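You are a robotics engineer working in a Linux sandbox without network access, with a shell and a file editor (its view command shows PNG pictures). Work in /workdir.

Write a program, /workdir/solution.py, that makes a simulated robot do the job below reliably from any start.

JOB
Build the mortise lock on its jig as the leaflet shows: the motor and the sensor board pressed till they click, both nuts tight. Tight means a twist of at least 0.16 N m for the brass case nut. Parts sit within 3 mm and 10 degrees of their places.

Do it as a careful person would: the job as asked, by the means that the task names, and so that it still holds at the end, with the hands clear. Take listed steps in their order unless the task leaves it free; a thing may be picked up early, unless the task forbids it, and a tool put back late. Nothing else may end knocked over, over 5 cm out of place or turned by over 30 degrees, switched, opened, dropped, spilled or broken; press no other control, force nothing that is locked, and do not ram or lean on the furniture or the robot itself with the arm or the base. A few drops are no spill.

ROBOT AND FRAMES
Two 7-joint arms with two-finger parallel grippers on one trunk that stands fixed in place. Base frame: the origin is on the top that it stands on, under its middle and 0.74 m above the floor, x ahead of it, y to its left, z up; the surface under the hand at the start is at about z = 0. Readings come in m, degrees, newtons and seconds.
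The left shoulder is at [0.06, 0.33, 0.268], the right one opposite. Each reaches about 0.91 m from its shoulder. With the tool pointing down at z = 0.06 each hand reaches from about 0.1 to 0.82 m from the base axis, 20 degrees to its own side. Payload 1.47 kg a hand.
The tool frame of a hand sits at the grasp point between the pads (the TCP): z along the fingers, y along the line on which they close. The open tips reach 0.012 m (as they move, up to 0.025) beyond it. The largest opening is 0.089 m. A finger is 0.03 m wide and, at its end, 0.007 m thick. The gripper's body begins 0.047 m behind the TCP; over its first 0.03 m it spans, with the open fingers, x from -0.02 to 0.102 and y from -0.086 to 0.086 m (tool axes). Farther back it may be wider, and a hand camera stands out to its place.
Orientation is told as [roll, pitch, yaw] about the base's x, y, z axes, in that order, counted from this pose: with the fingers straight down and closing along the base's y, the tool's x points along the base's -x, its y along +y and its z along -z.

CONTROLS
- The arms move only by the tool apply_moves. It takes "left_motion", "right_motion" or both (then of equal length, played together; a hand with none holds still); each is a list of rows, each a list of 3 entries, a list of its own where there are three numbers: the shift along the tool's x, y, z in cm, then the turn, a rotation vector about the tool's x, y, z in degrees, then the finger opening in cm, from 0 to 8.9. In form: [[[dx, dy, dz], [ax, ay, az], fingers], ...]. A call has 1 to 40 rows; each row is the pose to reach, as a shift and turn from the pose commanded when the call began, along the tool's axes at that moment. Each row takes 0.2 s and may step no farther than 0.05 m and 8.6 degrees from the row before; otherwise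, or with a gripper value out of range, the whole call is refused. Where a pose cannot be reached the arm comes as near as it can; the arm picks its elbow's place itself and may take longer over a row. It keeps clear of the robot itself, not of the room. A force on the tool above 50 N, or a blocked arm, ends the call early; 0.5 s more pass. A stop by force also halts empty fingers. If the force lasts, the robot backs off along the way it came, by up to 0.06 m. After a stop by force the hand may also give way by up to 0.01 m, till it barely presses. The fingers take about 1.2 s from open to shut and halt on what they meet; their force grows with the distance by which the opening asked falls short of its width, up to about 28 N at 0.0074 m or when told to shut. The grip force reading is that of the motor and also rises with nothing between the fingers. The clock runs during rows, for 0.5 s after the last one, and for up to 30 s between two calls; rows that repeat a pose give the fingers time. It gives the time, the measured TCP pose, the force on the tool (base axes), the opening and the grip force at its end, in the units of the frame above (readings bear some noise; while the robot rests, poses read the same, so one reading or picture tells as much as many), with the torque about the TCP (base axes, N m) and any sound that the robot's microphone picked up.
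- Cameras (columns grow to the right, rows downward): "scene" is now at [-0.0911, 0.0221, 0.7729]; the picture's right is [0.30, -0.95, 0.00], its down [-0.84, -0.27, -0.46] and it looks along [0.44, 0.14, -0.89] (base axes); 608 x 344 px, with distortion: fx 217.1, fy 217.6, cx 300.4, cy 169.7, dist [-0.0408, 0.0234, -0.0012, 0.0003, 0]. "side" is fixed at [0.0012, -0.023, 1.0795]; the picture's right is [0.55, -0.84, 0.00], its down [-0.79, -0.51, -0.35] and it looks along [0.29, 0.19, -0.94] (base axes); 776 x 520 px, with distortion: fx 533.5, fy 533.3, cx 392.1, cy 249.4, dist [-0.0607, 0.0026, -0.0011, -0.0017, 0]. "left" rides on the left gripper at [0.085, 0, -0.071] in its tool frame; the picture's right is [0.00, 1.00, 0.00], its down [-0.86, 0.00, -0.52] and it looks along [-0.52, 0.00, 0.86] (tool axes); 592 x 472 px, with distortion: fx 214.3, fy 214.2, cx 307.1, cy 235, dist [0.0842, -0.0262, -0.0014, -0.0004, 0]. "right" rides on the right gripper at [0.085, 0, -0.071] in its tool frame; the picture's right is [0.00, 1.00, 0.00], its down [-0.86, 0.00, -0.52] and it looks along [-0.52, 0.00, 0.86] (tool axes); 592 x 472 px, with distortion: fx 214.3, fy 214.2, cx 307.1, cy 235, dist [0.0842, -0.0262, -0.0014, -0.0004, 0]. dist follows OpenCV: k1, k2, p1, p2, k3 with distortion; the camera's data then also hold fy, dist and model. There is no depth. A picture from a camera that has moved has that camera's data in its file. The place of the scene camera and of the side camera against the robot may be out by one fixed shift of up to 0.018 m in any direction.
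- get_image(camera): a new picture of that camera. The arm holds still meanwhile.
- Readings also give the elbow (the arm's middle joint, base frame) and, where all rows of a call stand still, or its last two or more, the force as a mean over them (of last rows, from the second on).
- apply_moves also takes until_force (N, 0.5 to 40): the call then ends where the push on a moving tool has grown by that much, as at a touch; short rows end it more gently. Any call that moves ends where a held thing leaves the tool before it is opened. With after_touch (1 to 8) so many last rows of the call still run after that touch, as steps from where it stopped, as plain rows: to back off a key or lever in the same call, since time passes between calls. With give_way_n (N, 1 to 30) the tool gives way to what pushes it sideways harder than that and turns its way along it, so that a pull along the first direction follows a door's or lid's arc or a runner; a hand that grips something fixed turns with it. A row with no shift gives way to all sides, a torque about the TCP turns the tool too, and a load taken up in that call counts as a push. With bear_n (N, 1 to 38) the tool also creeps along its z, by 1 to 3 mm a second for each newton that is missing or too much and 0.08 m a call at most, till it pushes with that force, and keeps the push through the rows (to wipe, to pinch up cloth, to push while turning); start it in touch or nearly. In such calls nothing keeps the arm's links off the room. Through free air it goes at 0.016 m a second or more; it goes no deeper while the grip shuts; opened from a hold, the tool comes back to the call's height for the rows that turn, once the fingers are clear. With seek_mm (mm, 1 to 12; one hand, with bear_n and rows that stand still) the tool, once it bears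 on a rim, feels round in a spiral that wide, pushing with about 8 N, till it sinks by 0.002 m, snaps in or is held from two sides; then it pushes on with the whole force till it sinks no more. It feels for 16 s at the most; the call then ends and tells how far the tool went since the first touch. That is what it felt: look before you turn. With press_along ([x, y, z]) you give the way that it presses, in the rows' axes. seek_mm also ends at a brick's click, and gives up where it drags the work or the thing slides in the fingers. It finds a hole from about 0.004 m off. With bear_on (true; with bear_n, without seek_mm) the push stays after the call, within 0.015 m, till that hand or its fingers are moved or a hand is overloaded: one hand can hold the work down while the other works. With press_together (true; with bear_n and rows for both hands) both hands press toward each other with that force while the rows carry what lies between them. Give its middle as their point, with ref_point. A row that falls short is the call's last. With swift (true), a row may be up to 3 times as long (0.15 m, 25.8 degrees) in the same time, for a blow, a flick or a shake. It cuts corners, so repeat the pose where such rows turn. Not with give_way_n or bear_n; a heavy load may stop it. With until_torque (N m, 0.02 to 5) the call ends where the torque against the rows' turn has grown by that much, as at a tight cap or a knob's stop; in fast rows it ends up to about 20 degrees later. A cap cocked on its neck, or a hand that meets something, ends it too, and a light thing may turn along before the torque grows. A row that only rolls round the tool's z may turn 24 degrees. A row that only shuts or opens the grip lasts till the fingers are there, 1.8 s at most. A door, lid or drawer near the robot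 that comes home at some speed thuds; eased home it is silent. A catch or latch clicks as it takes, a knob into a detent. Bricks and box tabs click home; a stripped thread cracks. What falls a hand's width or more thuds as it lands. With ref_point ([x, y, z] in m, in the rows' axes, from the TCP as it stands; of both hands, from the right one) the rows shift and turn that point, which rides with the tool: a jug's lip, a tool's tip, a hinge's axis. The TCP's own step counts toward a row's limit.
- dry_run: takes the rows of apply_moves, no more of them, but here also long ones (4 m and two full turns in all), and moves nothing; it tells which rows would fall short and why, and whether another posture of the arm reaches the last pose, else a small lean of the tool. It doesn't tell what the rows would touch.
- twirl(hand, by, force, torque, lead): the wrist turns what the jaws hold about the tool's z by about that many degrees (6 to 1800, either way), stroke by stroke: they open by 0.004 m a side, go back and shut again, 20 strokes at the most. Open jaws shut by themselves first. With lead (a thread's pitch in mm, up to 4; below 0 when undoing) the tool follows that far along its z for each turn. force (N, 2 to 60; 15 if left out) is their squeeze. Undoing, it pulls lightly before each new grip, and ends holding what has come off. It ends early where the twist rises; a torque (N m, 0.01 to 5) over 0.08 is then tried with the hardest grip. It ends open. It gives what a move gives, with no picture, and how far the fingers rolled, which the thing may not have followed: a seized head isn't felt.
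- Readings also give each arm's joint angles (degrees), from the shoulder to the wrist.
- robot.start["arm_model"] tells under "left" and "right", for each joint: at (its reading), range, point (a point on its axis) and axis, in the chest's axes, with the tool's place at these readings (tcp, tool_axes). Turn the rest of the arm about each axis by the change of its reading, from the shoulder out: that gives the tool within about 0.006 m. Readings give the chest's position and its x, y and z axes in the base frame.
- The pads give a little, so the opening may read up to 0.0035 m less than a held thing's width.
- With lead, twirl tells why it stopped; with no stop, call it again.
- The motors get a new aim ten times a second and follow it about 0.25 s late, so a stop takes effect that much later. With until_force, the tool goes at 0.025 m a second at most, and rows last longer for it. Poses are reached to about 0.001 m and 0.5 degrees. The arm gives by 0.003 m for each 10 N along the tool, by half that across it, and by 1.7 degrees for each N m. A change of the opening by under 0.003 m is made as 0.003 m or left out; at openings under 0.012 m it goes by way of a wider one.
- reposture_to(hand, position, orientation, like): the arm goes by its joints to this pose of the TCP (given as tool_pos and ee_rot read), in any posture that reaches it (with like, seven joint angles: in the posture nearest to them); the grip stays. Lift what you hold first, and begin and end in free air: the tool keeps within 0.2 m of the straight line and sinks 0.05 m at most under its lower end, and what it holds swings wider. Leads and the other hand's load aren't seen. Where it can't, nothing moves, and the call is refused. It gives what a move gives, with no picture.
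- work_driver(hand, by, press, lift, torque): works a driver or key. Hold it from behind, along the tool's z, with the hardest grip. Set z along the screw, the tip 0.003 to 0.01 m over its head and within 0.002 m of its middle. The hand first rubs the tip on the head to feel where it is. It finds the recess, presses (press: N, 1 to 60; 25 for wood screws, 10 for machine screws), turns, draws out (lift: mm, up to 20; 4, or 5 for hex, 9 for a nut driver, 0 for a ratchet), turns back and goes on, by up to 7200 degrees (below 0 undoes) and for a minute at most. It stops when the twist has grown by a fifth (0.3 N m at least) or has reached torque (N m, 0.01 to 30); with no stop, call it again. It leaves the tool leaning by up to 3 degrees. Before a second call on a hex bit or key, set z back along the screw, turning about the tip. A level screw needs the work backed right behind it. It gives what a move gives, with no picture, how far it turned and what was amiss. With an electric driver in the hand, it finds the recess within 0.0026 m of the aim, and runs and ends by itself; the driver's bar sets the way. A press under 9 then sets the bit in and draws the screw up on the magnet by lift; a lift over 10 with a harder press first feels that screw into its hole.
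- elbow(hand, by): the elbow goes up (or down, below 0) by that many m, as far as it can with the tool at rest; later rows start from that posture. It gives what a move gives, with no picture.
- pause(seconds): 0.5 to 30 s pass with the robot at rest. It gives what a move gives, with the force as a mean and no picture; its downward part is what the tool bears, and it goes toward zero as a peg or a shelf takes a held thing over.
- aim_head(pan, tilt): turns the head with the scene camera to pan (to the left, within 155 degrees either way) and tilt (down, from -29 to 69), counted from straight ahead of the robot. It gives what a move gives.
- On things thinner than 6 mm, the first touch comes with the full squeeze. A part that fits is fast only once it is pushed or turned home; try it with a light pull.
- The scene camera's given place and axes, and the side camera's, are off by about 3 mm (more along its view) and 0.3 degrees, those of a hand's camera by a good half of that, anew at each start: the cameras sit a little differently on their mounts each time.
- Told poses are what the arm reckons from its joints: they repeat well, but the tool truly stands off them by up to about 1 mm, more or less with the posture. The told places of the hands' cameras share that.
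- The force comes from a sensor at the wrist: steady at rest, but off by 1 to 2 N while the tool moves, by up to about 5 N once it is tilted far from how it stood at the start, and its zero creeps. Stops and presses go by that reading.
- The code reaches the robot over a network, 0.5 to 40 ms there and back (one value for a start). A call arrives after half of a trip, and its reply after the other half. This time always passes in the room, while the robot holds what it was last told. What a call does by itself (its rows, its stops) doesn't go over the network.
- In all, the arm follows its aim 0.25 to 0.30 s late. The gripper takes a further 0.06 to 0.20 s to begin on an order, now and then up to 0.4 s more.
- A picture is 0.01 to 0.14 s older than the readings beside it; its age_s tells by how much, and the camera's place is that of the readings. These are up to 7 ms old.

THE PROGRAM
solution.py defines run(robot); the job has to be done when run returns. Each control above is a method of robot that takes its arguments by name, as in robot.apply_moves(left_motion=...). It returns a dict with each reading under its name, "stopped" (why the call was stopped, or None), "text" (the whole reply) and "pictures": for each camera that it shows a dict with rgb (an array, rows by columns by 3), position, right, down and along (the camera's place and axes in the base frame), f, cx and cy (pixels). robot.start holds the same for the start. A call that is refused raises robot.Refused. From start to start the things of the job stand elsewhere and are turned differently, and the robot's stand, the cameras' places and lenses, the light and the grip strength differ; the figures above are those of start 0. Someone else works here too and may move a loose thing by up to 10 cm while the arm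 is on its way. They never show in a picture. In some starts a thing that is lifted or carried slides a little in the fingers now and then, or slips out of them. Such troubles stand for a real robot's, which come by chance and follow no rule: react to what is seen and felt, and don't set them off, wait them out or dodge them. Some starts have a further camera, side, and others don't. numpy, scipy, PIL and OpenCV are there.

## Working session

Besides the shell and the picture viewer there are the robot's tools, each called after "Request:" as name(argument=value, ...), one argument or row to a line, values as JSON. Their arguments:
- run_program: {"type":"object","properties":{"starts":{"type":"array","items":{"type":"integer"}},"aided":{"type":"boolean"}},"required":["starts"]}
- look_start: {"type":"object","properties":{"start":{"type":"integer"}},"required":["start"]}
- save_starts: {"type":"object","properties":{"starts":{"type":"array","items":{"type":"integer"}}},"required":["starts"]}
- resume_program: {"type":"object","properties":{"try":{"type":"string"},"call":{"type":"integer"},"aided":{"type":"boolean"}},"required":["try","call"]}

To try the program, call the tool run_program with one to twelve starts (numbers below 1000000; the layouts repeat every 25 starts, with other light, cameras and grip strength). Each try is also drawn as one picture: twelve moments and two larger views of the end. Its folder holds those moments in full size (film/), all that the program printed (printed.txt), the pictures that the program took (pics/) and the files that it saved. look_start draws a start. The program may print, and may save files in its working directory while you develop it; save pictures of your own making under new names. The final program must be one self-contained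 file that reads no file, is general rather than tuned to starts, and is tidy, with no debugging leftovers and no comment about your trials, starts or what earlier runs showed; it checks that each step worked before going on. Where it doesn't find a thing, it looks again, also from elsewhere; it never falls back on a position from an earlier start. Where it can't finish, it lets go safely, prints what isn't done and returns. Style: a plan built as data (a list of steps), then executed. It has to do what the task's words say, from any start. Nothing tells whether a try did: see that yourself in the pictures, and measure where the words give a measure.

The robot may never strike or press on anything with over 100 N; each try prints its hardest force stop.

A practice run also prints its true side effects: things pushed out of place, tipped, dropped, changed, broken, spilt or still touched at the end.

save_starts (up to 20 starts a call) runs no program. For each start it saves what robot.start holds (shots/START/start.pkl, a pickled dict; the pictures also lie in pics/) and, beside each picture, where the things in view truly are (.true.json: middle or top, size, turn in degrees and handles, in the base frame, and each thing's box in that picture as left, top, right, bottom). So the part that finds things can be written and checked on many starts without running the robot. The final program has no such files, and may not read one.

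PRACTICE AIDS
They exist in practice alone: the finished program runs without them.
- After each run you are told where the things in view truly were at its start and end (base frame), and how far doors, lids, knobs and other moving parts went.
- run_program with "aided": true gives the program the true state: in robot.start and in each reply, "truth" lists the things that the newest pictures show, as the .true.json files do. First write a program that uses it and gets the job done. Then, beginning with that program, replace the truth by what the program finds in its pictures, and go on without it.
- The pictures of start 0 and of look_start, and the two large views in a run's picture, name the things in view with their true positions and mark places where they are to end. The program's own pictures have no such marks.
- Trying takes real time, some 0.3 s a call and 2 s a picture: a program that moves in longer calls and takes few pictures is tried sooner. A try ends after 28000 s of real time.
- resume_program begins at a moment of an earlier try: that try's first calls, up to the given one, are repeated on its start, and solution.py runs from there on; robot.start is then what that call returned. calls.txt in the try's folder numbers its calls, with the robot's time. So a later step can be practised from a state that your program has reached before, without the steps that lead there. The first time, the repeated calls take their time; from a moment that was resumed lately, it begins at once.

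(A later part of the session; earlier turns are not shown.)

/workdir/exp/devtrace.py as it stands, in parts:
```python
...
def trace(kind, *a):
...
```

Request:
run_program(
  starts=[0,2,4,6,7,8],
  aided=true,
)

```text
start 0: the program ran to its end; ended at 1307 s after 1016 calls; force stops 0; side effects: none; picture: runs/023_start0/film.png
truly, at the start (base frame, m): brass latch bolt middle [0.507, 0.427, 0.009], turned -37.0 degrees; red bolt spring middle [0.443, 0.237, 0.006], turned -137.0 degrees; bronze follower middle [0.248, 0.515, 0.01], turned -23.0 degrees; steel dead bolt middle [0.369, 0.696, 0.009], turned 105.0 degrees; brass tumbler plate middle [0.402, 0.358, 0.018], turned -80.0 degrees; blue tumbler plate middle [0.393, 0.41, 0.018], turned -80.0 degrees; copper tumbler plate middle [0.384, 0.461, 0.018], turned -80.0 degrees; large white gear middle [0.228, -0.042, 0.008], turned -8.0 degrees; small black gear middle [0.427, -0.151, 0.008], turned 179.0 degrees; yellow spacer sleeve middle [0.384, 0.642, 0.01], turned 157.0 degrees; yellow spacer sleeve middle [0.249, 0.409, 0.01], turned -5.0 degrees; mortise case cover middle [0.427, 0.021, 0.014], turned -97.0 degrees; square handle bar middle [0.379, 0.586, 0.04], turned -80.0 degrees; brass case nut middle [0.475, -0.119, 0.009], turned 1.0 degrees; brass case nut middle [0.36, -0.202, 0.009], turned -80.0 degrees; worm drive motor middle [0.147, -0.217, 0.008], turned -175.0 degrees
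truly, at the end (base frame, m): brass latch bolt middle [0.321, 0.24, 0.024], turned -90.0 degrees; red bolt spring middle [0.276, 0.24, 0.021], turned -90.0 degrees; bronze follower middle [0.164, 0.108, 0.01], turned -118.0 degrees; steel dead bolt middle [0.308, 0.166, 0.024], turned -90.0 degrees; brass tumbler plate middle [0.402, 0.358, 0.018], turned -80.0 degrees; blue tumbler plate middle [0.393, 0.41, 0.018], turned -80.0 degrees; copper tumbler plate middle [0.384, 0.461, 0.018], turned -80.0 degrees; large white gear middle [0.228, -0.042, 0.008], turned -8.0 degrees; small black gear middle [0.427, -0.151, 0.008], turned 179.0 degrees; yellow spacer sleeve middle [0.384, 0.642, 0.01], turned 157.0 degrees; yellow spacer sleeve middle [0.249, 0.409, 0.01], turned -5.0 degrees; mortise case cover middle [0.427, 0.021, 0.014], turned -97.0 degrees; square handle bar middle [0.379, 0.586, 0.04], turned -80.0 degrees; brass case nut middle [0.475, -0.119, 0.009], turned 1.0 degrees; brass case nut middle [0.36, -0.202, 0.009], turned -80.0 degrees; worm drive motor middle [0.147, -0.217, 0.008], turned -175.0 degrees
Stopped because the follower does not go into its seat. Not fitted: follower, brass tumbler, blue tumbler, copper tumbler, sensor board, motor, black gear, white gear, sleeve, sleeve, cover, nut, nut, bar.

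start 2: the program ran to its end; ended at 2875 s after 2140 calls; force stops 0; side effects: none; picture: runs/023_start2/film.png
truly, at the start (base frame, m): brass latch bolt middle [0.205, 0.382, 0.009], turned -11.0 degrees; red bolt spring middle [0.228, 0.546, 0.006], turned 117.0 degrees; bronze follower middle [0.503, 0.472, 0.01], turned 89.0 degrees; steel dead bolt middle [0.313, 0.664, 0.009], turned 143.0 degrees; brass tumbler plate middle [0.415, 0.352, 0.018], turned -90.0 degrees; blue tumbler plate middle [0.415, 0.404, 0.018], turned -90.0 degrees; copper tumbler plate middle [0.415, 0.456, 0.018], turned -90.0 degrees; large white gear middle [0.441, 0.18, 0.008], turned -177.0 degrees; small black gear middle [0.388, 0.079, 0.008], turned 135.0 degrees; yellow spacer sleeve middle [0.465, 0.298, 0.01], turned 83.0 degrees; yellow spacer sleeve middle [0.474, 0.385, 0.01], turned -52.0 degrees; mortise case cover middle [0.513, -0.238, 0.014], turned 90.0 degrees; square handle bar middle [0.433, 0.58, 0.04], turned -90.0 degrees; brass case nut middle [0.213, -0.036, 0.009], turned 35.0 degrees; brass case nut middle [0.464, -0.008, 0.009], turned 88.0 degrees; worm drive motor middle [0.156, -0.156, 0.008], turned 162.0 degrees
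truly, at the end (base frame, m): brass latch bolt middle [0.322, 0.24, 0.024], turned -90.0 degrees; red bolt spring middle [0.276, 0.239, 0.021], turned 90.0 degrees; bronze follower middle [0.303, 0.219, 0.025], turned -89.0 degrees; steel dead bolt middle [0.309, 0.166, 0.024], turned -90.0 degrees; brass tumbler plate middle [0.299, 0.168, 0.021], turned -90.0 degrees; blue tumbler plate middle [0.299, 0.169, 0.025], turned -89.0 degrees; copper tumbler plate middle [0.299, 0.167, 0.029], turned -93.0 degrees; large white gear middle [0.293, 0.124, 0.023], turned -173.0 degrees; small black gear middle [0.318, 0.108, 0.023], turned -149.0 degrees; yellow spacer sleeve middle [0.266, 0.141, 0.025], turned 37.0 degrees; yellow spacer sleeve middle [0.339, 0.206, 0.025], turned 46.0 degrees; mortise case cover middle [0.304, 0.171, 0.033], turned -90.0 degrees; square handle bar middle [0.468, 0.321, 0.004], turned -75.0 degrees; brass case nut middle [0.339, 0.206, 0.046], turned 108.0 degrees; brass case nut middle [0.266, 0.141, 0.046], turned -133.0 degrees; worm drive motor middle [0.296, 0.091, 0.023], turned -89.0 degrees
Stopped because the left arm did not get through: None. Not fitted: bar.

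start 4: the program ran to its end; ended at 1569 s after 1047 calls; force stops 0; side effects: none; picture: runs/023_start4/film.png
truly, at the start (base frame, m): brass latch bolt middle [0.465, 0.173, 0.009], turned -174.0 degrees; red bolt spring middle [0.477, 0.364, 0.006], turned -175.0 degrees; bronze follower middle [0.369, 0.647, 0.01], turned -86.0 degrees; steel dead bolt middle [0.256, 0.405, 0.009], turned 176.0 degrees; brass tumbler plate middle [0.415, 0.352, 0.018], turned -90.0 degrees; blue tumbler plate middle [0.415, 0.404, 0.018], turned -90.0 degrees; copper tumbler plate middle [0.415, 0.456, 0.018], turned -90.0 degrees; large white gear middle [0.207, 0.02, 0.008], turned 51.0 degrees; small black gear middle [0.2, 0.099, 0.008], turned 36.0 degrees; yellow spacer sleeve middle [0.335, 0.353, 0.01], turned -39.0 degrees; yellow spacer sleeve middle [0.433, 0.236, 0.01], turned 145.0 degrees; mortise case cover middle [0.472, -0.129, 0.014], turned 173.0 degrees; square handle bar middle [0.433, 0.58, 0.04], turned -90.0 degrees; brass case nut middle [0.447, 0.044, 0.009], turned 21.0 degrees; brass case nut middle [0.121, -0.064, 0.009], turned -114.0 degrees; worm drive motor middle [0.124, 0.248, 0.008], turned 3.0 degrees
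truly, at the end (base frame, m): brass latch bolt middle [0.322, 0.24, 0.024], turned -90.0 degrees; red bolt spring middle [0.276, 0.24, 0.021], turned 90.0 degrees; bronze follower middle [0.303, 0.219, 0.025], turned -91.0 degrees; steel dead bolt middle [0.308, 0.166, 0.024], turned -90.0 degrees; brass tumbler plate middle [0.299, 0.168, 0.021], turned -90.0 degrees; blue tumbler plate middle [0.299, 0.168, 0.025], turned -90.0 degrees; copper tumbler plate middle [0.299, 0.169, 0.029], turned -88.0 degrees; large white gear middle [0.293, 0.124, 0.023], turned 97.0 degrees; small black gear middle [0.318, 0.108, 0.023], turned 162.0 degrees; yellow spacer sleeve middle [0.328, 0.211, 0.021], turned 159.0 degrees; yellow spacer sleeve middle [0.34, 0.206, 0.025], turned 163.0 degrees; mortise case cover middle [0.472, -0.129, 0.014], turned 173.0 degrees; square handle bar middle [0.433, 0.58, 0.04], turned -90.0 degrees; brass case nut middle [0.447, 0.044, 0.009], turned 21.0 degrees; brass case nut middle [0.121, -0.064, 0.009], turned -114.0 degrees; worm drive motor middle [0.297, 0.091, 0.023], turned -90.0 degrees
Stopped because there is no way to take the sleeve. Not fitted: sleeve, cover, nut, nut, bar.

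start 6: the program ran to its end; ended at 1170 s after 855 calls; force stops 0; side effects: none; picture: runs/023_start6/film.png
truly, at the start (base frame, m): brass latch bolt middle [0.453, 0.128, 0.009], turned -120.0 degrees; red bolt spring middle [0.498, 0.606, 0.006], turned 66.0 degrees; bronze follower middle [0.215, 0.293, 0.01], turned -114.0 degrees; steel dead bolt middle [0.228, 0.475, 0.009], turned -132.0 degrees; brass tumbler plate middle [0.415, 0.352, 0.018], turned -90.0 degrees; blue tumbler plate middle [0.415, 0.404, 0.018], turned -90.0 degrees; copper tumbler plate middle [0.415, 0.456, 0.018], turned -90.0 degrees; large white gear middle [0.421, 0.024, 0.008], turned 78.0 degrees; small black gear middle [0.293, -0.034, 0.008], turned 43.0 degrees; yellow spacer sleeve middle [0.338, 0.341, 0.01], turned -160.0 degrees; yellow spacer sleeve middle [0.303, 0.352, 0.01], turned 89.0 degrees; mortise case cover middle [0.477, -0.166, 0.014], turned -69.0 degrees; square handle bar middle [0.433, 0.58, 0.04], turned -90.0 degrees; brass case nut middle [0.329, -0.259, 0.009], turned 2.0 degrees; brass case nut middle [0.366, 0.004, 0.009], turned -153.0 degrees; worm drive motor middle [0.477, -0.003, 0.008], turned -20.0 degrees
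truly, at the end (base frame, m): brass latch bolt middle [0.322, 0.24, 0.024], turned -90.0 degrees; red bolt spring middle [0.276, 0.239, 0.021], turned -90.0 degrees; bronze follower middle [0.303, 0.219, 0.025], turned -90.0 degrees; steel dead bolt middle [0.309, 0.166, 0.024], turned -90.0 degrees; brass tumbler plate middle [0.299, 0.168, 0.021], turned -90.0 degrees; blue tumbler plate middle [0.299, 0.168, 0.025], turned -89.0 degrees; copper tumbler plate middle [0.299, 0.168, 0.029], turned -89.0 degrees; large white gear middle [0.293, 0.124, 0.023], turned 107.0 degrees; small black gear middle [0.318, 0.108, 0.023], turned -1.0 degrees; yellow spacer sleeve middle [0.265, 0.141, 0.025], turned 155.0 degrees; yellow spacer sleeve middle [0.339, 0.206, 0.025], turned 89.0 degrees; mortise case cover middle [0.304, 0.169, 0.033], turned -90.0 degrees; square handle bar middle [0.303, 0.205, 0.047], turned 180.0 degrees; brass case nut middle [0.266, 0.141, 0.046], turned -39.0 degrees; brass case nut middle [0.339, 0.206, 0.046], turned 153.0 degrees; worm drive motor middle [0.296, 0.091, 0.023], turned -91.0 degrees

start 7: the program ran to its end; ended at 1426 s after 942 calls; force stops 1, the hardest at 50 N; side effects: none; picture: runs/023_start7/film.png
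truly, at the start (base frame, m): brass latch bolt middle [0.175, 0.238, 0.009], turned -114.0 degrees; red bolt spring middle [0.152, 0.329, 0.006], turned -179.0 degrees; bronze follower middle [0.284, 0.309, 0.01], turned 57.0 degrees; steel dead bolt middle [0.41, 0.65, 0.009], turned -62.0 degrees; brass tumbler plate middle [0.397, 0.354, 0.018], turned -87.0 degrees; blue tumbler plate middle [0.394, 0.406, 0.018], turned -87.0 degrees; copper tumbler plate middle [0.391, 0.458, 0.018], turned -87.0 degrees; large white gear middle [0.369, -0.027, 0.008], turned -2.0 degrees; small black gear middle [0.299, -0.084, 0.008], turned -58.0 degrees; yellow spacer sleeve middle [0.232, 0.54, 0.01], turned 73.0 degrees; yellow spacer sleeve middle [0.483, 0.45, 0.01], turned 103.0 degrees; mortise case cover middle [0.363, -0.294, 0.014], turned -112.0 degrees; square handle bar middle [0.403, 0.582, 0.04], turned -87.0 degrees; brass case nut middle [0.385, -0.08, 0.009], turned -72.0 degrees; brass case nut middle [0.146, 0.124, 0.009], turned -54.0 degrees; worm drive motor middle [0.435, -0.036, 0.008], turned -84.0 degrees
truly, at the end (base frame, m): brass latch bolt middle [0.322, 0.24, 0.024], turned -90.0 degrees; red bolt spring middle [0.276, 0.241, 0.021], turned 90.0 degrees; bronze follower middle [0.303, 0.219, 0.025], turned -90.0 degrees; steel dead bolt middle [0.309, 0.166, 0.024], turned -90.0 degrees; brass tumbler plate middle [0.3, 0.168, 0.021], turned -91.0 degrees; blue tumbler plate middle [0.299, 0.168, 0.025], turned -91.0 degrees; copper tumbler plate middle [0.3, 0.168, 0.029], turned -90.0 degrees; large white gear middle [0.369, -0.027, 0.008], turned -2.0 degrees; small black gear middle [0.299, -0.084, 0.008], turned -58.0 degrees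; yellow spacer sleeve middle [0.232, 0.54, 0.01], turned 73.0 degrees; yellow spacer sleeve middle [0.483, 0.45, 0.01], turned 103.0 degrees; mortise case cover middle [0.363, -0.294, 0.014], turned -112.0 degrees; square handle bar middle [0.401, 0.579, 0.04], turned -91.0 degrees; brass case nut middle [0.385, -0.08, 0.009], turned -72.0 degrees; brass case nut middle [0.146, 0.124, 0.009], turned -54.0 degrees; worm drive motor middle [0.435, -0.036, 0.008], turned -84.0 degrees
Stopped because the sensor board does not stay in its seat. Not fitted: sensor board, motor, black gear, white gear, sleeve, sleeve, cover, nut, nut, bar.

start 8: the program ran to its end; ended at 2270 s after 1620 calls; force stops 0; side effects: none; picture: runs/023_start8/film.png
truly, at the start (base frame, m): brass latch bolt middle [0.33, 0.536, 0.009], turned -21.0 degrees; red bolt spring middle [0.293, 0.393, 0.006], turned 176.0 degrees; bronze follower middle [0.141, 0.231, 0.01], turned -6.0 degrees; steel dead bolt middle [0.497, 0.693, 0.009], turned 149.0 degrees; brass tumbler plate middle [0.407, 0.354, 0.018], turned -90.0 degrees; blue tumbler plate middle [0.408, 0.406, 0.018], turned -90.0 degrees; copper tumbler plate middle [0.408, 0.458, 0.018], turned -90.0 degrees; large white gear middle [0.199, 0.089, 0.008], turned 83.0 degrees; small black gear middle [0.42, 0.157, 0.008], turned -108.0 degrees; yellow spacer sleeve middle [0.504, 0.43, 0.01], turned -111.0 degrees; yellow spacer sleeve middle [0.485, 0.532, 0.01], turned 41.0 degrees; mortise case cover middle [0.499, -0.213, 0.014], turned 84.0 degrees; square handle bar middle [0.426, 0.582, 0.04], turned -90.0 degrees; brass case nut middle [0.201, -0.025, 0.009], turned -79.0 degrees; brass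 case nut middle [0.381, -0.166, 0.009], turned 118.0 degrees; worm drive motor middle [0.27, -0.173, 0.008], turned 129.0 degrees
truly, at the end (base frame, m): brass latch bolt middle [0.321, 0.24, 0.024], turned -90.0 degrees; red bolt spring middle [0.275, 0.239, 0.021], turned 90.0 degrees; bronze follower middle [0.303, 0.219, 0.025], turned -90.0 degrees; steel dead bolt middle [0.308, 0.166, 0.024], turned -90.0 degrees; brass tumbler plate middle [0.3, 0.168, 0.021], turned -90.0 degrees; blue tumbler plate middle [0.299, 0.168, 0.025], turned -90.0 degrees; copper tumbler plate middle [0.3, 0.168, 0.029], turned -89.0 degrees; large white gear middle [0.293, 0.124, 0.023], turned 137.0 degrees; small black gear middle [0.318, 0.108, 0.023], turned 178.0 degrees; yellow spacer sleeve middle [0.34, 0.206, 0.025], turned -112.0 degrees; yellow spacer sleeve middle [0.267, 0.14, 0.025], turned -11.0 degrees; mortise case cover middle [0.304, 0.169, 0.033], turned -90.0 degrees; square handle bar middle [0.303, 0.205, 0.047], turned -179.0 degrees; brass case nut middle [0.339, 0.206, 0.046], turned -134.0 degrees; brass case nut middle [0.266, 0.141, 0.046], turned 59.0 degrees; worm drive motor middle [0.297, 0.091, 0.023], turned -90.0 degrees
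```

```bash
cd /workdir; cat > sm.sh <<'E'
#!/bin/bash
# summary of drops and recoveries
f=$(ls -d /workdir/runs/$1*|head -1)/trace.txt
awk -v p="${2:-=====}" '$0~p{f=1} f' $f | grep "DROP\|SETBACK\|examined\|laid\|Traceback\|Error\|^\[.*end \|NOTHING\|check" | grep -v "slipped in the fingers" | sed 's/  */ /g; s/np.float64//g; s/array//g; s/ s [-0-9.]* c [0-9.]* sh [0-9.]* su [0-9.]*//' | cut -c1-${W:-210} | head -${3:-60}
E
chmod +x sm.sh; for s in 0 2; do echo == $s; ./sm.sh 023_start$s ===== 75; done
```

```text
== 0
[127 142s] check spring m 0.77 [-0.37 0.59 0.83 0.44 0.74 0.1 ] err [ 0.65 0.38 0.33 -0.17 0. ]
[161 176s] check latch bolt m 0.72 [-0.08 0.74 -0.05 1.22 -0.64 0.75] err [ 0.47 0.4 -0.75 -0.6 0. ]
[162 176s] dry left hand would fall short: row 13, 17 (row 13: joint 7 at its end (1 is at the shoulder); short by 0.02 m and 345.0 degrees; another posture of the arm reaches the last pose)
[197 215s] check dead bolt m 0.74 [-0.4 -0.15 -0.8 1.26 -0.18 0.02] err [ 0.26 0.61 -1.15 -0.31 0. ]
[218 241s] DROP follower row 9/14 [323.1 172.3 89.8 -84.9 0.1] w 0.0
[232 256s] examined follower [321.42 188.72 67.5 ] worth 0.18 m 0.38 [326.14 215.92 35.47 155.22 3.19] err [-0.32 -0.07 2.46 12.19 80. ] TRUE [(([312., 219., 26.]), 80)] next [0.17, 0.17]
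[306 340s] examined follower [320.45 215.76 28. ] worth 0.19 m 0.38 [325.49 217.47 37.73 177.59 -0.35] err [-0.02 -1.81 2.55 8.65 80. ] TRUE [(([312., 219., 26.]), 80)] next [0.18, 0.18]
[321 367s] examined follower [ 456.45 -436.24 16. ] worth 0.04 m 0.26 [ 418.19 -447.05 0.9 0.19 -176.64] err [ 119.51 -665.24 -15.68 -167.64 80. ] TRUE [(([312., 219., 26.]), 80)] next [0.04, 0.04]
[332 385s] examined follower [ 372.45 -436.24 16. ] worth 0.03 m 0.23 [ 453.73 -456.42 11.09 85.33 -1.24] err [ 128.62 -665.77 -16.31 7.76 80. ] TRUE [(([312., 219., 26.]), 80)] next [0.01, 0.01]
[343 402s] examined follower [ 328.45 -436.24 16. ] worth 0.03 m 0.28 [ 440.16 -438.27 17.02 103.76 174.12] err [ 140.69 -667.72 -8.13 -176.88 80. ] TRUE [(([312., 219., 26.]), 80)] next [0.02, 0.02]
[354 420s] examined follower [ 416.45 -436.24 16. ] worth 0.02 m 0.21 [ 401.75 -445.83 0.76 9.31 -175.66] err [ 102.98 -665.34 -15.66 -166.66 80. ] TRUE [(([312., 219., 26.]), 80)] next [0.02, 0.02]
[354 420s] note SETBACK the follower is not to be seen
[370 447s] examined follower [321.42 188.72 67.5 ] worth 0.17 m 0.36 [325.4 218.01 38. 171.25 -1.96] err [ 0.03 -1.96 2.65 7.04 80. ] TRUE [(([312., 219., 26.]), 80)] next [0.17, 0.17]
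[444 530s] examined follower [320.45 215.76 28. ] worth 0.20 m 0.49 [327.08 225.77 27.67 80.8 161. ] err [ 23.42 -5.85 -4.51 170. 80. ] TRUE [(([312., 219., 26.]), 80)] next [0.19, 0.19]
[459 558s] examined follower [ 456.45 -436.24 16. ] worth 0.03 m 0.22 [ 444.95 -446.5 1.23 2.07 -176.6 ] err [ 146.61 -664.81 -15.83 -167.6 80. ] TRUE [(([312., 219., 26.]), 80)] next [0.02, 0.02]
[470 575s] examined follower [ 372.45 -436.24 16. ] worth 0.04 m 0.26 [ 451.1 -462.69 11.39 83.72 -4.34] err [ 126.49 -671.37 -15.77 4.66 80. ] TRUE [(([312., 219., 26.]), 80)] next [0.04, 0.02]
[481 592s] examined follower [ 328.45 -436.24 16. ] worth 0.03 m 0.32 [ 373.19 -437.31 13.44 99.79 176.74] err [ 74.09 -666.32 -12.01 -174.26 80. ] TRUE [(([312., 219., 26.]), 80)] next [0.02, 0.02]
[492 609s] examined follower [ 416.45 -436.24 16. ] worth 0.04 m 0.25 [ 402.43 -449.71 19.81 170.24 179.5 ] err [ 102.82 -667.52 -16.77 -171.5 80. ] TRUE [(([312., 219., 26.]), 80)] next [0.03, 0.02]
[492 609s] note SETBACK the follower is not to be seen
[508 635s] examined follower [321.42 188.72 67.5 ] worth 0.23 m 0.47 [325.63 206.24 32.68 104.8 2.55] err [-0.03 -4.27 3.78 11.55 80. ] TRUE [(([312., 219., 26.]), 80)] next [0.22, 0.2]
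[520 662s] note SETBACK the follower is not rightly between the fingers
[522 665s] note SETBACK the left arm did not get through: None
[535 680s] examined follower [311.49 215.26 28.46] worth 0.27 m 0.50 [ 326.48 221.25 27.59 78.2 -168.26] err [ 19.95 -0.44 13.93 -160.26 78. ] TRUE [(([312., 214., 27.]), 78)] next [0.24, 0.24]
[547 705s] note SETBACK the follower is not rightly between the fingers
[561 721s] examined follower [332.23 212.36 40.45] worth 0.24 m 0.46 [326.8 221.49 27.95 79.47 165.38] err [ 25.11 -4.72 -2.47 173.38 78. ] TRUE [(([312., 214., 27.]), 78)] next [0.22, 0.19]
[581 763s] note SETBACK the follower is stuck
[594 777s] examined follower [335.22 209.94 23.09] worth 0.19 m 0.41 [325.49 210.73 26.17 72.89 -11.15] err [ 0.08 2.13 2.76 3.85 82. ] TRUE [(([314., 220., 26.]), 82)] next [0.19, 0.19]
[668 859s] examined follower [324.45 215.76 28. ] worth 0.32 m 0.56 [323.95 207.76 30.22 97.92 -16.44] err [-0.14 0.44 2.12 -1.44 82. ] TRUE [(([314., 220., 26.]), 82)] next [0.31, 0.2]
[683 886s] examined follower [ 456.45 -436.24 16. ] worth 0.05 m 0.27 [ 560.3 -460.57 12.78 89.92 0.74] err [ 232.94 -671.34 -15.04 15.74 82. ] TRUE [(([314., 220., 26.]), 82)] next [0.03, 0.03]
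[694 902s] examined follower [ 372.45 -436.24 16. ] worth 0.03 m 0.26 [ 444.05 -465.29 16.24 94.79 -1.36] err [ 117.28 -675.62 -12.99 13.64 82. ] TRUE [(([314., 220., 26.]), 82)] next [0.02, 0.02]
[705 918s] examined follower [ 328.45 -436.24 16. ] worth 0.03 m 0.31 [ 390.79 -437.76 15.47 100.54 2.36] err [ 63.72 -667.55 -11.16 17.36 82. ] TRUE [(([314., 220., 26.]), 82)] next [0.02, 0.02]
[716 935s] examined follower [ 416.45 -436.24 16. ] worth 0.04 m 0.24 [ 396.88 -449.65 1.79 7.81 -176.33] err [ 97.19 -668.1 -16.49 -161.33 82. ] TRUE [(([314., 220., 26.]), 82)] next [0.03, 0.02]
[740 974s] laid early 6.0 [153.12 88.57 18.27 90.09 -47.45] hand [150.5 105.5 46.4 132.59 12.4 ]
[747 981s] laid early 5.6 [293.29 -91.14 17.88 89.99 -47.45] hand [290.6 -74.2 46. 132.6 12.5]
[764 1004s] note SETBACK the follower is not rightly between the fingers
[766 1008s] note SETBACK the right arm did not get through: None
[780 1023s] examined follower [291.16 -76.1 10.35] worth 0.30 m 0.54 [300.36 -69.18 12.92 88.86 -45.17] err [ 4.28 -3.36 15.74 -2.17 90. ] TRUE [(([285., -68., 9.]), 90)] next [0.29, 0.29]
[791 1048s] dry left hand would fall short: row 2, 3 (row 2: joint 1 at its end (1 is at the shoulder); short by 0.046 m and 0.0 degrees; another posture of the arm reaches the last pose)
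[792 1048s] dry left hand would fall short: row 2, 3 (row 2: joint 1 at its end (1 is at the shoulder); short by 0.048 m and 0.0 degrees; another posture of the arm reaches the last pose)
[793 1048s] dry left hand would fall short: row 2, 3 (row 2: joint 1 at its end (1 is at the shoulder); short by 0.051 m and 0.0 degrees; another posture of the arm reaches the last pose)
[794 1048s] dry left hand would fall short: row 2, 3, 4 (row 2: joint 1 at its end (1 is at the shoulder); short by 0.045 m and 0.0 degrees; another posture of the arm reaches the last pose)
[795 1048s] dry left hand would fall short: row 3, 4, 5 (row 3: joint 1 at its end (1 is at the shoulder); short by 0.037 m and 0.0 degrees; another posture of the arm reaches the last pose)
[796 1048s] dry left hand would fall short: row 4, 5, 6, 7 (row 4: joint 1 at its end (1 is at the shoulder); short by 0.036 m and 0.0 degrees; another posture of the arm reaches the last pose)
[797 1048s] dry left hand would fall short: row 6 (row 6: joint 1 at its end (1 is at the shoulder); short by 0.035 m and 14.0 degrees; another posture of the arm reaches the last pose)
[798 1048s] dry left hand would fall short: row 7, 8 (row 7: joint 1 at its end (1 is at the shoulder); short by 0.033 m and 14.0 degrees; another posture of the arm reaches the last pose)
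[799 1048s] dry left hand would fall short: row 7, 8 (row 7: joint 1 at its end (1 is at the shoulder); short by 0.033 m and 14.0 degrees; another posture of the arm reaches the last pose)
[800 1048s] dry left hand would fall short: row 7, 8 (row 7: joint 1 at its end (1 is at the shoulder); short by 0.032 m and 14.0 degrees; another posture of the arm reaches the last pose)
[801 1048s] dry left hand would fall short: row 7, 8, 9 (row 7: joint 1 at its end (1 is at the shoulder); short by 0.027 m and 12.0 degrees; another posture of the arm reaches the last pose)
[802 1048s] dry left hand would fall short: row 8, 9, 10 (row 8: joint 1 at its end (1 is at the shoulder); short by 0.022 m and 9.0 degrees; another posture of the arm reaches the last pose)
[803 1048s] dry left hand would fall short: row 9, 10, 11, 12 (row 9: joint 1 at its end (1 is at the shoulder); short by 0.018 m and 9.0 degrees; another posture of the arm reaches the last pose)
[803 1048s] note SETBACK there is no free way for the left hand
[816 1061s] examined follower [289.28 -71.36 24.74] worth 0.34 m 0.56 [287.85 -83.41 12.66 89.6 132.69] err [ 10.11 -9.46 17.03 175.69 90. ] TRUE [(([285., -68., 9.]), 90)] next [0.34, 0.32]
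[834 1090s] dry left hand would fall short: row 4, 5, 6 (row 4: joint 1 at its end (1 is at the shoulder); short by 0.01 m and 23.0 degrees; another posture of the arm reaches the last pose)
[835 1090s] dry left hand would fall short: row 4, 5, 6 (row 4: joint 1 at its end (1 is at the shoulder); short by 0.007 m and 16.0 degrees; another posture of the arm reaches the last pose)
[836 1090s] dry left hand would fall short: row 5, 6 (row 5: joint 1 at its end (1 is at the shoulder); short by 0.025 m and 1.0 degrees; another posture of the arm reaches the last pose)
[837 1090s] dry left hand would fall short: row 3, 4, 5, 6 (row 3: joint 1 at its end (1 is at the shoulder); short by 0.002 m and 3.0 degrees; another posture of the arm reaches the last pose)
[838 1090s] dry left hand would fall short: row 4, 5, 6 (row 4: joint 1 at its end (1 is at the shoulder); short by 0.009 m and 28.0 degrees; another posture of the arm reaches the last pose)
[839 1090s] dry left hand would fall short: row 4, 5, 6 (row 4: joint 1 at its end (1 is at the shoulder); short by 0.004 m and 15.0 degrees; another posture of the arm reaches the last pose)
[846 1103s] laid early 1.4 [ 295.56 -82.35 1.36 0.11 -179.91] hand [311.9 -82.3 33.9 179.9 30. ]
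[885 1144s] DROP follower row 1/2 [303.8 202.4 54.1 -90.9 1.6] w 24.8
[891 1155s] laid early 6.6 [ 157.78 95.54 6.57 0.26 -119.79] hand [ 155.9 92.4 38.8 -120.6 1.91]
[898 1165s] laid early 6.4 [ 297.41 -84.3 6.36 0.24 -119.88] hand [ 295.8 -87.4 38.6 -120.7 1.61]
[947 1220s] note SETBACK the follower does not go into its seat
[954 1232s] laid early 2.2 [ 155.74 95.83 2.23 0.01 -149.74] hand [ 153.1 94.3 33.9 -149.4 0.7]
[1003 1289s] note SETBACK the follower does not go into its seat
[1010 1296s] laid early 1.4 [ 157.8 95.39 1.42 0.14 -119.81] hand [ 156.2 92.5 33. -120.3 0.81]
[1016 1307s] end cpu 272 mem 413
== 2
[127 141s] check spring m 0.63 [ 0.03 0.33 0.13 -0.31 0.03 0.42] err [ -0.75 -0.23 -0.37 -179.61 0. ]
[148 161s] laid early 0.2 [281.79 429.71 0.21 0.15 0.18] hand [281.7 438.7 28.9 -90.17 15.1 ]
[170 179s] DROP latch bolt row 9/13 [ 278.5 254.8 81.6 -172.7 0.14] w 0.0
[185 196s] examined latch bolt [264.54 252.98 58.62] worth 0.36 m 0.51 [ 280.67 286.77 13.77 5.84 -108.19] err [-0.3 -0.39 0.02 -0.19 8. ] TRUE [(([281., 288., 22.]), 8)] next [0.17, 0.17]
[223 241s] check latch bolt m 0.71 [ 0.26 -0. 0.17 -0.63 0.38 0.2 ] err [-0.64 -0.39 -0.53 0.21 0. ]
[242 260s] DROP dead bolt row 18/35 [441.4 367.6 139.4 93.1 0.1] w 0.0
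[256 275s] examined dead bolt [442.92 340.25 117.5 ] worth 0.47 m 0.63 [455.14 360.38 6.97 18.34 -5.31] err [-0.14 -0.63 0.18 -0.31 20. ] TRUE [(([458., 361., 15.]), 20)] next [0.42, 0.42]
[266 291s] note SETBACK the fingers met something over the dead bolt
[280 306s] examined dead bolt [458.14 359.96 14.72] worth 0.46 m 0.62 [455.33 360.48 7.29 18.62 -5.26] err [ 0.1 -0.53 0.49 -0.26 20. ] TRUE [(([458., 361., 15.]), 20)] next [0.37, 0.37]
[290 323s] note SETBACK the fingers met something over the dead bolt
[304 337s] examined dead bolt [457.87 360.52 14.67] worth 0.46 m 0.63 [455.27 360.49 7.38 18.23 -5.37] err [-0.02 -0.51 0.59 -0.37 20. ] TRUE [(([458., 361., 15.]), 20)] next [0.38, 0.38]
[314 352s] note SETBACK the fingers met something over the dead bolt
[328 367s] examined dead bolt [458.14 359.78 14.4 ] worth 0.46 m 0.63 [455.42 360.73 7.61 18.22 -5.41] err [ 0.13 -0.28 0.83 -0.41 20. ] TRUE [(([458., 361., 15.]), 20)] next [0.4, 0.4]
[339 384s] note SETBACK the fingers met something over the dead bolt
[353 398s] examined dead bolt [457.89 360.8 14.81] worth 0.47 m 0.63 [455.29 360.44 7.56 18.5 -5.36] err [ 0.04 -0.59 0.77 -0.36 20. ] TRUE [(([458., 361., 15.]), 20)] next [0.39, 0.39]
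[363 414s] note SETBACK the fingers met something over the dead bolt
[377 428s] examined dead bolt [458.17 359.75 14.69] worth 0.46 m 0.63 [455.12 360.59 7.02 18.87 -5.23] err [-0.08 -0.42 0.21 -0.23 20. ] TRUE [(([458., 361., 15.]), 20)] next [0.36, 0.36]
[388 445s] note SETBACK the fingers met something over the dead bolt
[402 459s] examined dead bolt [457.93 360.53 14.78] worth 0.46 m 0.63 [455.19 360.53 7.26 18.81 -5.18] err [-0.02 -0.5 0.44 -0.18 20. ] TRUE [(([458., 361., 15.]), 20)] next [0.37, 0.37]
[421 484s] DROP dead bolt row 9/14 [ 294.1 174.2 90.6 -172.7 1.73] w 0.0
[436 500s] examined dead bolt [265.98 170.54 69.42] worth 0.27 m 0.40 [295.99 150.98 31.9 141.31 77.58] err [ -0.62 -0.41 -2.86 2.58 133. ] TRUE [(([297., 146., 28.]), 133)] next [0.16, 0.16]
[458 538s] laid early 1.0 [269.35 443.85 16.41 90.09 58.03] hand [287.6 468.4 57.4 -34.8 45.03]
[483 568s] laid early 0.6 [273.94 439.74 0.73 0.3 -30.26] hand [265. 483.6 28. 149.53 60.3 ]
[521 607s] check dead bolt m 0.75 [ 0.34 0.64 0.78 -0.04 0.44 -0.61] err [-0.07 -0.57 0.43 -0.59 0. ]
[544 640s] laid early -0.2 [441.28 675.5 -0.22 0.1 120.08] hand [428. 675.5 30.9 0.4 0.1]
[582 683s] check follower m 0.58 [-0.12 0.03 0.19 0.64 0.77 -0.17] err [ 0.02 0.14 -0.23 -1.22 0. ]
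[618 706s] DROP brass tumbler row 1/11 [ 365.3 280.8 89.8 -178.7 0.28] w 0.0
[633 722s] examined brass tumbler [379.83 283.15 67.66] worth 0.59 m 0.66 [398.66 310.11 4.85 13.68 -76.39] err [ 0.17 -0.3 0.2 -0.39 15. ] TRUE [(([398., 312., 7.]), 15)] next [0.55, 0.55]
[646 744s] note SETBACK the brass tumbler is not rightly between the fingers
[661 760s] examined brass tumbler [398.24 311.3 7.99] worth 0.59 m 0.66 [399.09 310.02 4.84 14.26 -75.43] err [-0.43 -0.43 0.19 0.57 15. ] TRUE [(([399., 312., 7.]), 15)] next [0.54, 0.53]
[698 807s] check brass tumbler m 0.76 [-0.15 -0. 0.54 -0.02 -0.48 -0.11] err [ 0.01 -0.45 0.42 -0.33 0. ]
[710 820s] see blue tumbler NOTHING
[723 833s] examined blue tumbler [415.13 404.42 17.9 ] worth 0.40 m 0.59 [ 373.3 403.6 8.58 22.03 -105.07] err [-0.83 -0.16 -0.63 -0.07 22. ] TRUE [(([374., 406., 11.]), 22)] next [0.36, 0.36]
[745 860s] laid early -0.6 [322.18 413.11 4.42 11.88 -90.17] hand [ 323.3 415. 30.1 -177.12 3.23]
[782 892s] check blue tumbler m 0.61 [-0.15 -0.61 0.21 0.73 -0.61 1.03] err [-0.5 -0.93 0.08 0.04 0. ]
[806 913s] DROP copper tumbler row 2/3 [ 285.6 168.4 74.9 -178.7 0.22] w 0.0
[821 928s] examined copper tumbler [299.78 168.41 52.85] worth 0.34 m 0.60 [298.76 165.09 26.91 0.58 -92.8 ] err [-0.13 0.22 -0.17 0.2 0. ] TRUE [(([299., 167., 29.]), 0)] next [0.33, 0.27]
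[872 987s] DROP motor row 0/3 [ 159.9 -145.9 61.2 -110.2 0.14] w 0.0
[887 1004s] examined motor [ 155.05 -158. 37.53] worth 0.63 m 0.69 [ 155.37 -156.88 0.71 2.35 159.8 ] err [-0.4 -0.12 0.15 -1.2 0. ] TRUE [(([ 156., -157., 8.]), 0)] next [0.49, 0.47]
[941 1074s] DROP black gear row 1/3 [393.6 79. 65.8 180. 0.22] w 0.0
[956 1089s] examined black gear [387.5 78.99 38.02] worth 0.48 m 0.57 [ 387.71 77.75 0.41 2.01 -105.45] err [ -0.02 -0.32 0.4 118.55 0. ] TRUE [(([388., 78., 8.]), 0)] next [0.14, 0.13]
[991 1134s] check black gear m 0.51 [-0.29 0.06 1.58 -0.73 -1.94 0. ] err [ 0.44 0.35 1.58 59.03 0. ]
[1025 1168s] check white gear m 0.67 [ 0.57 0.3 0.76 0.33 -0.14 0. ] err [ 0.52 -0.73 0.76 83.03 0. ]
[1034 1179s] see sleeve NOTHING
[1047 1193s] examined sleeve [473.68 385.86 10. ] worth 0.68 m 0.74 [507.76 411.97 6.51 85.64 -39.56] err [-0.59 0.28 1.27 0.44 90. ] TRUE [(([465., 298., 10.]), 0), (([502., 404., 6.]), 90)] next [0.12, 0.12]
[1069 1228s] laid early 1.2 [421.98 293.29 1.27 0.12 7.57] hand [ 431.9 310.6 35.7 -119.97 30.1 ]
[1089 1252s] DROP sleeve row 2/3 [ 415.5 292.8 64.8 -179.6 0.14] w 0.0
[1104 1268s] examined sleeve [421.57 292.76 40.11] worth 0.56 m 0.80 [421.59 292.59 0.46 0.46 81.53] err [ -0.33 -0.42 0.46 48.53 180. ] TRUE [(([465., 298., 10.]), 0), (([422., 293., 10.]), 180)] next [0.12, 0
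[1124 1300s] DROP sleeve row 7/8 [ 268.4 204.9 87.5 -179.3 0.28] w 0.0
[1139 1316s] examined sleeve [274.12 204.95 62.68] worth 0.44 m 0.75 [ 272.21 204.43 15.75 0.29 -114.74] err [ 0.25 -0.59 0.75 -150.74 180. ] TRUE [(([465., 298., 10.]), 0), (([272., 205., 25.]), 180)] next [0.
[1173 1364s] check sleeve m 0.76 [ 0.07 -0.58 0.41 -2.01 0.75 0. ] err [ -1.01 -0.13 0.4 -136.03 180. ]
[1207 1403s] check sleeve m 0.62 [0.69 0.3 1.05 0.27 0.03 0. ] err [ -73.88 -65.76 1.05 -136.08 180. ]
[1229 1428s] DROP cover row 10/35 [ 511.7 -129.3 299.5 -133.3 0. ] w 0.0
[1244 1445s] examined cover [ 514.69 -132.88 268.55] worth 0.13 m 0.28 [ 575.86 -160.22 29.92 174.95 -33.17] err [ 63.96 78.92 1.85 -123.17 0. ] TRUE [(([ 513., -238., 14.]), 0)] next [0.12, 0.11]
[1318 1529s] examined cover [ 431.78 -456.82 52. ] worth 0.05 m 0.20 [ 437.45 -493.01 27.73 177.65 179.41] err [ -75.34 -255.9 -0.39 89.41 0. ] TRUE [(([ 513., -238., 14.]), 0)] next [0.05, 0.05]
[1329 1555s] examined cover [ 547.78 -140.82 40. ] worth 0.19 m 0.35 [ 572.5 -160.78 28.21 178.85 -35.36] err [ 59.51 77.29 0.06 -125.36 0. ] TRUE [(([ 513., -238., 14.]), 0)] next [0.15, 0.14]
[1340 1580s] examined cover [ 319.78 -448.82 52. ] worth 0.05 m 0.20 [ 337.86 -495.62 28.04 174.88 -1.12] err [-174.82 -256.04 -0.02 -91.12 0. ] TRUE [(([ 513., -238., 14.]), 0)] next [0.05, 0.03]
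[1351 1599s] examined cover [ 543.78 -456.82 52. ] worth 0.00 m 0.17 [ 524.58 -476.25 17.32 163.44 177.84] err [ 11.67 -242.62 -10.14 87.84 0. ] TRUE [(([ 513., -238., 14.]), 0)] next [0.0, 0.0]
[1367 1627s] examined cover [515.78 779.18 46. ] worth 0.01 m 0.19 [507.26 822.73 25.49 175.6 -4.34] err [ -5.88 1062.15 -2.59 -94.34 0. ] TRUE [(([ 513., -238., 14.]), 0)] next [0.01, 0.01]
[1367 1627s] note SETBACK the cover is not to be seen
[1383 1652s] examined cover [ 514.69 -132.88 268.55] worth 0.20 m 0.59 [ 570.54 -159.68 46.57 26.57 144.84] err [52.71 82.44 45.22 54.84 0. ] TRUE [(([ 513., -238., 14.]), 0)] next [0.11, 0.1]
[1457 1736s] examined cover [ 551.78 -140.82 40. ] worth 0.15 m 0.32 [ 571.61 -160.99 28.42 174.05 -35.69] err [ 59.88 76.29 0.34 -125.69 0. ] TRUE [(([ 513., -238., 14.]), 0)] next [0.13, 0.1]
[1468 1758s] examined cover [ 431.78 -456.82 52. ] worth 0.04 m 0.19 [ 394.96 -492.98 27.6 177.58 -179.89] err [-118.23 -255.9 -0.52 90.11 0. ] TRUE [(([ 513., -238., 14.]), 0)] next [0.03, 0.03]
[1479 1779s] examined cover [ 319.78 -448.82 52. ] worth 0.02 m 0.19 [ 329.23 -495.98 27.03 172.14 0.84] err [-184.3 -255.77 -0.94 -89.16 0. ] TRUE [(([ 513., -238., 14.]), 0)] next [0.02, 0.0]
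[1490 1797s] examined cover [ 543.78 -456.82 52. ] worth 0.05 m 0.20 [ 539.82 -507.89 28.57 177.62 179.62] err [ 26.88 -270.82 0.44 89.62 0. ] TRUE [(([ 513., -238., 14.]), 0)] next [0.05, 0.02]
[1501 1817s] examined cover [ 655.78 -180.82 4. ] worth 0.35 m 0.43 [ 632.87 -152.54 0.06 0.32 167.13] err [119.98 85.87 0.21 77.13 0. ] TRUE [(([ 513., -238., 14.]), 0)] next [0.19, 0.19]
[1518 1848s] note SETBACK there is no free way for the right hand
[1523 1857s] DROP cover row 7/10 [ 338.4 -247.9 75.7 90.4 0.22] w 0.0
[1537 1871s] examined cover [ 342.13 -247.91 44.86] worth 0.96 m 0.71 [ 347.78 -248.77 0.26 0.13 179.54] err [-165.19 -10.44 0.41 89.54 0. ] TRUE [(([ 513., -238., 14.]), 0)] next [0.56, 0.56]
[1571 1916s] check cover m 0.68 [-0.2 0.11 0.16 -0.26 0.02 0.01] err [-0.06 -0.08 0.61 -0.26 0. ]
[1599 1946s] DROP nut row 1/17 {'until_force': 5} [338.5 206. 94.3 30.2 0.45] w 0.0
[1613 1961s] examined nut [339.03 206.32 65.63] worth 0.49 m 0.76 [338.91 205.85 43.78 0.59 162.31] err [ -0.12 -0.24 0.78 -176.69 0. ] TRUE [(([339., 206., 52.]), 0), (([464., -8., 9.]), 0)] next [0.27, 0.27]
[1630 1979s] note SETBACK the nut is stuck
[1643 1992s] examined nut [338.98 205.49 52.88] worth 0.49 m 0.76 [338.83 205.81 43.55 0.35 -10.85] err [-0.18 -0.25 0.55 10.15 0. ] TRUE [(([339., 206., 52.]), 0), (([464., -8., 9.]), 0)] next [0.28, 0.28]
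[1660 2010s] note SETBACK the nut is stuck
```

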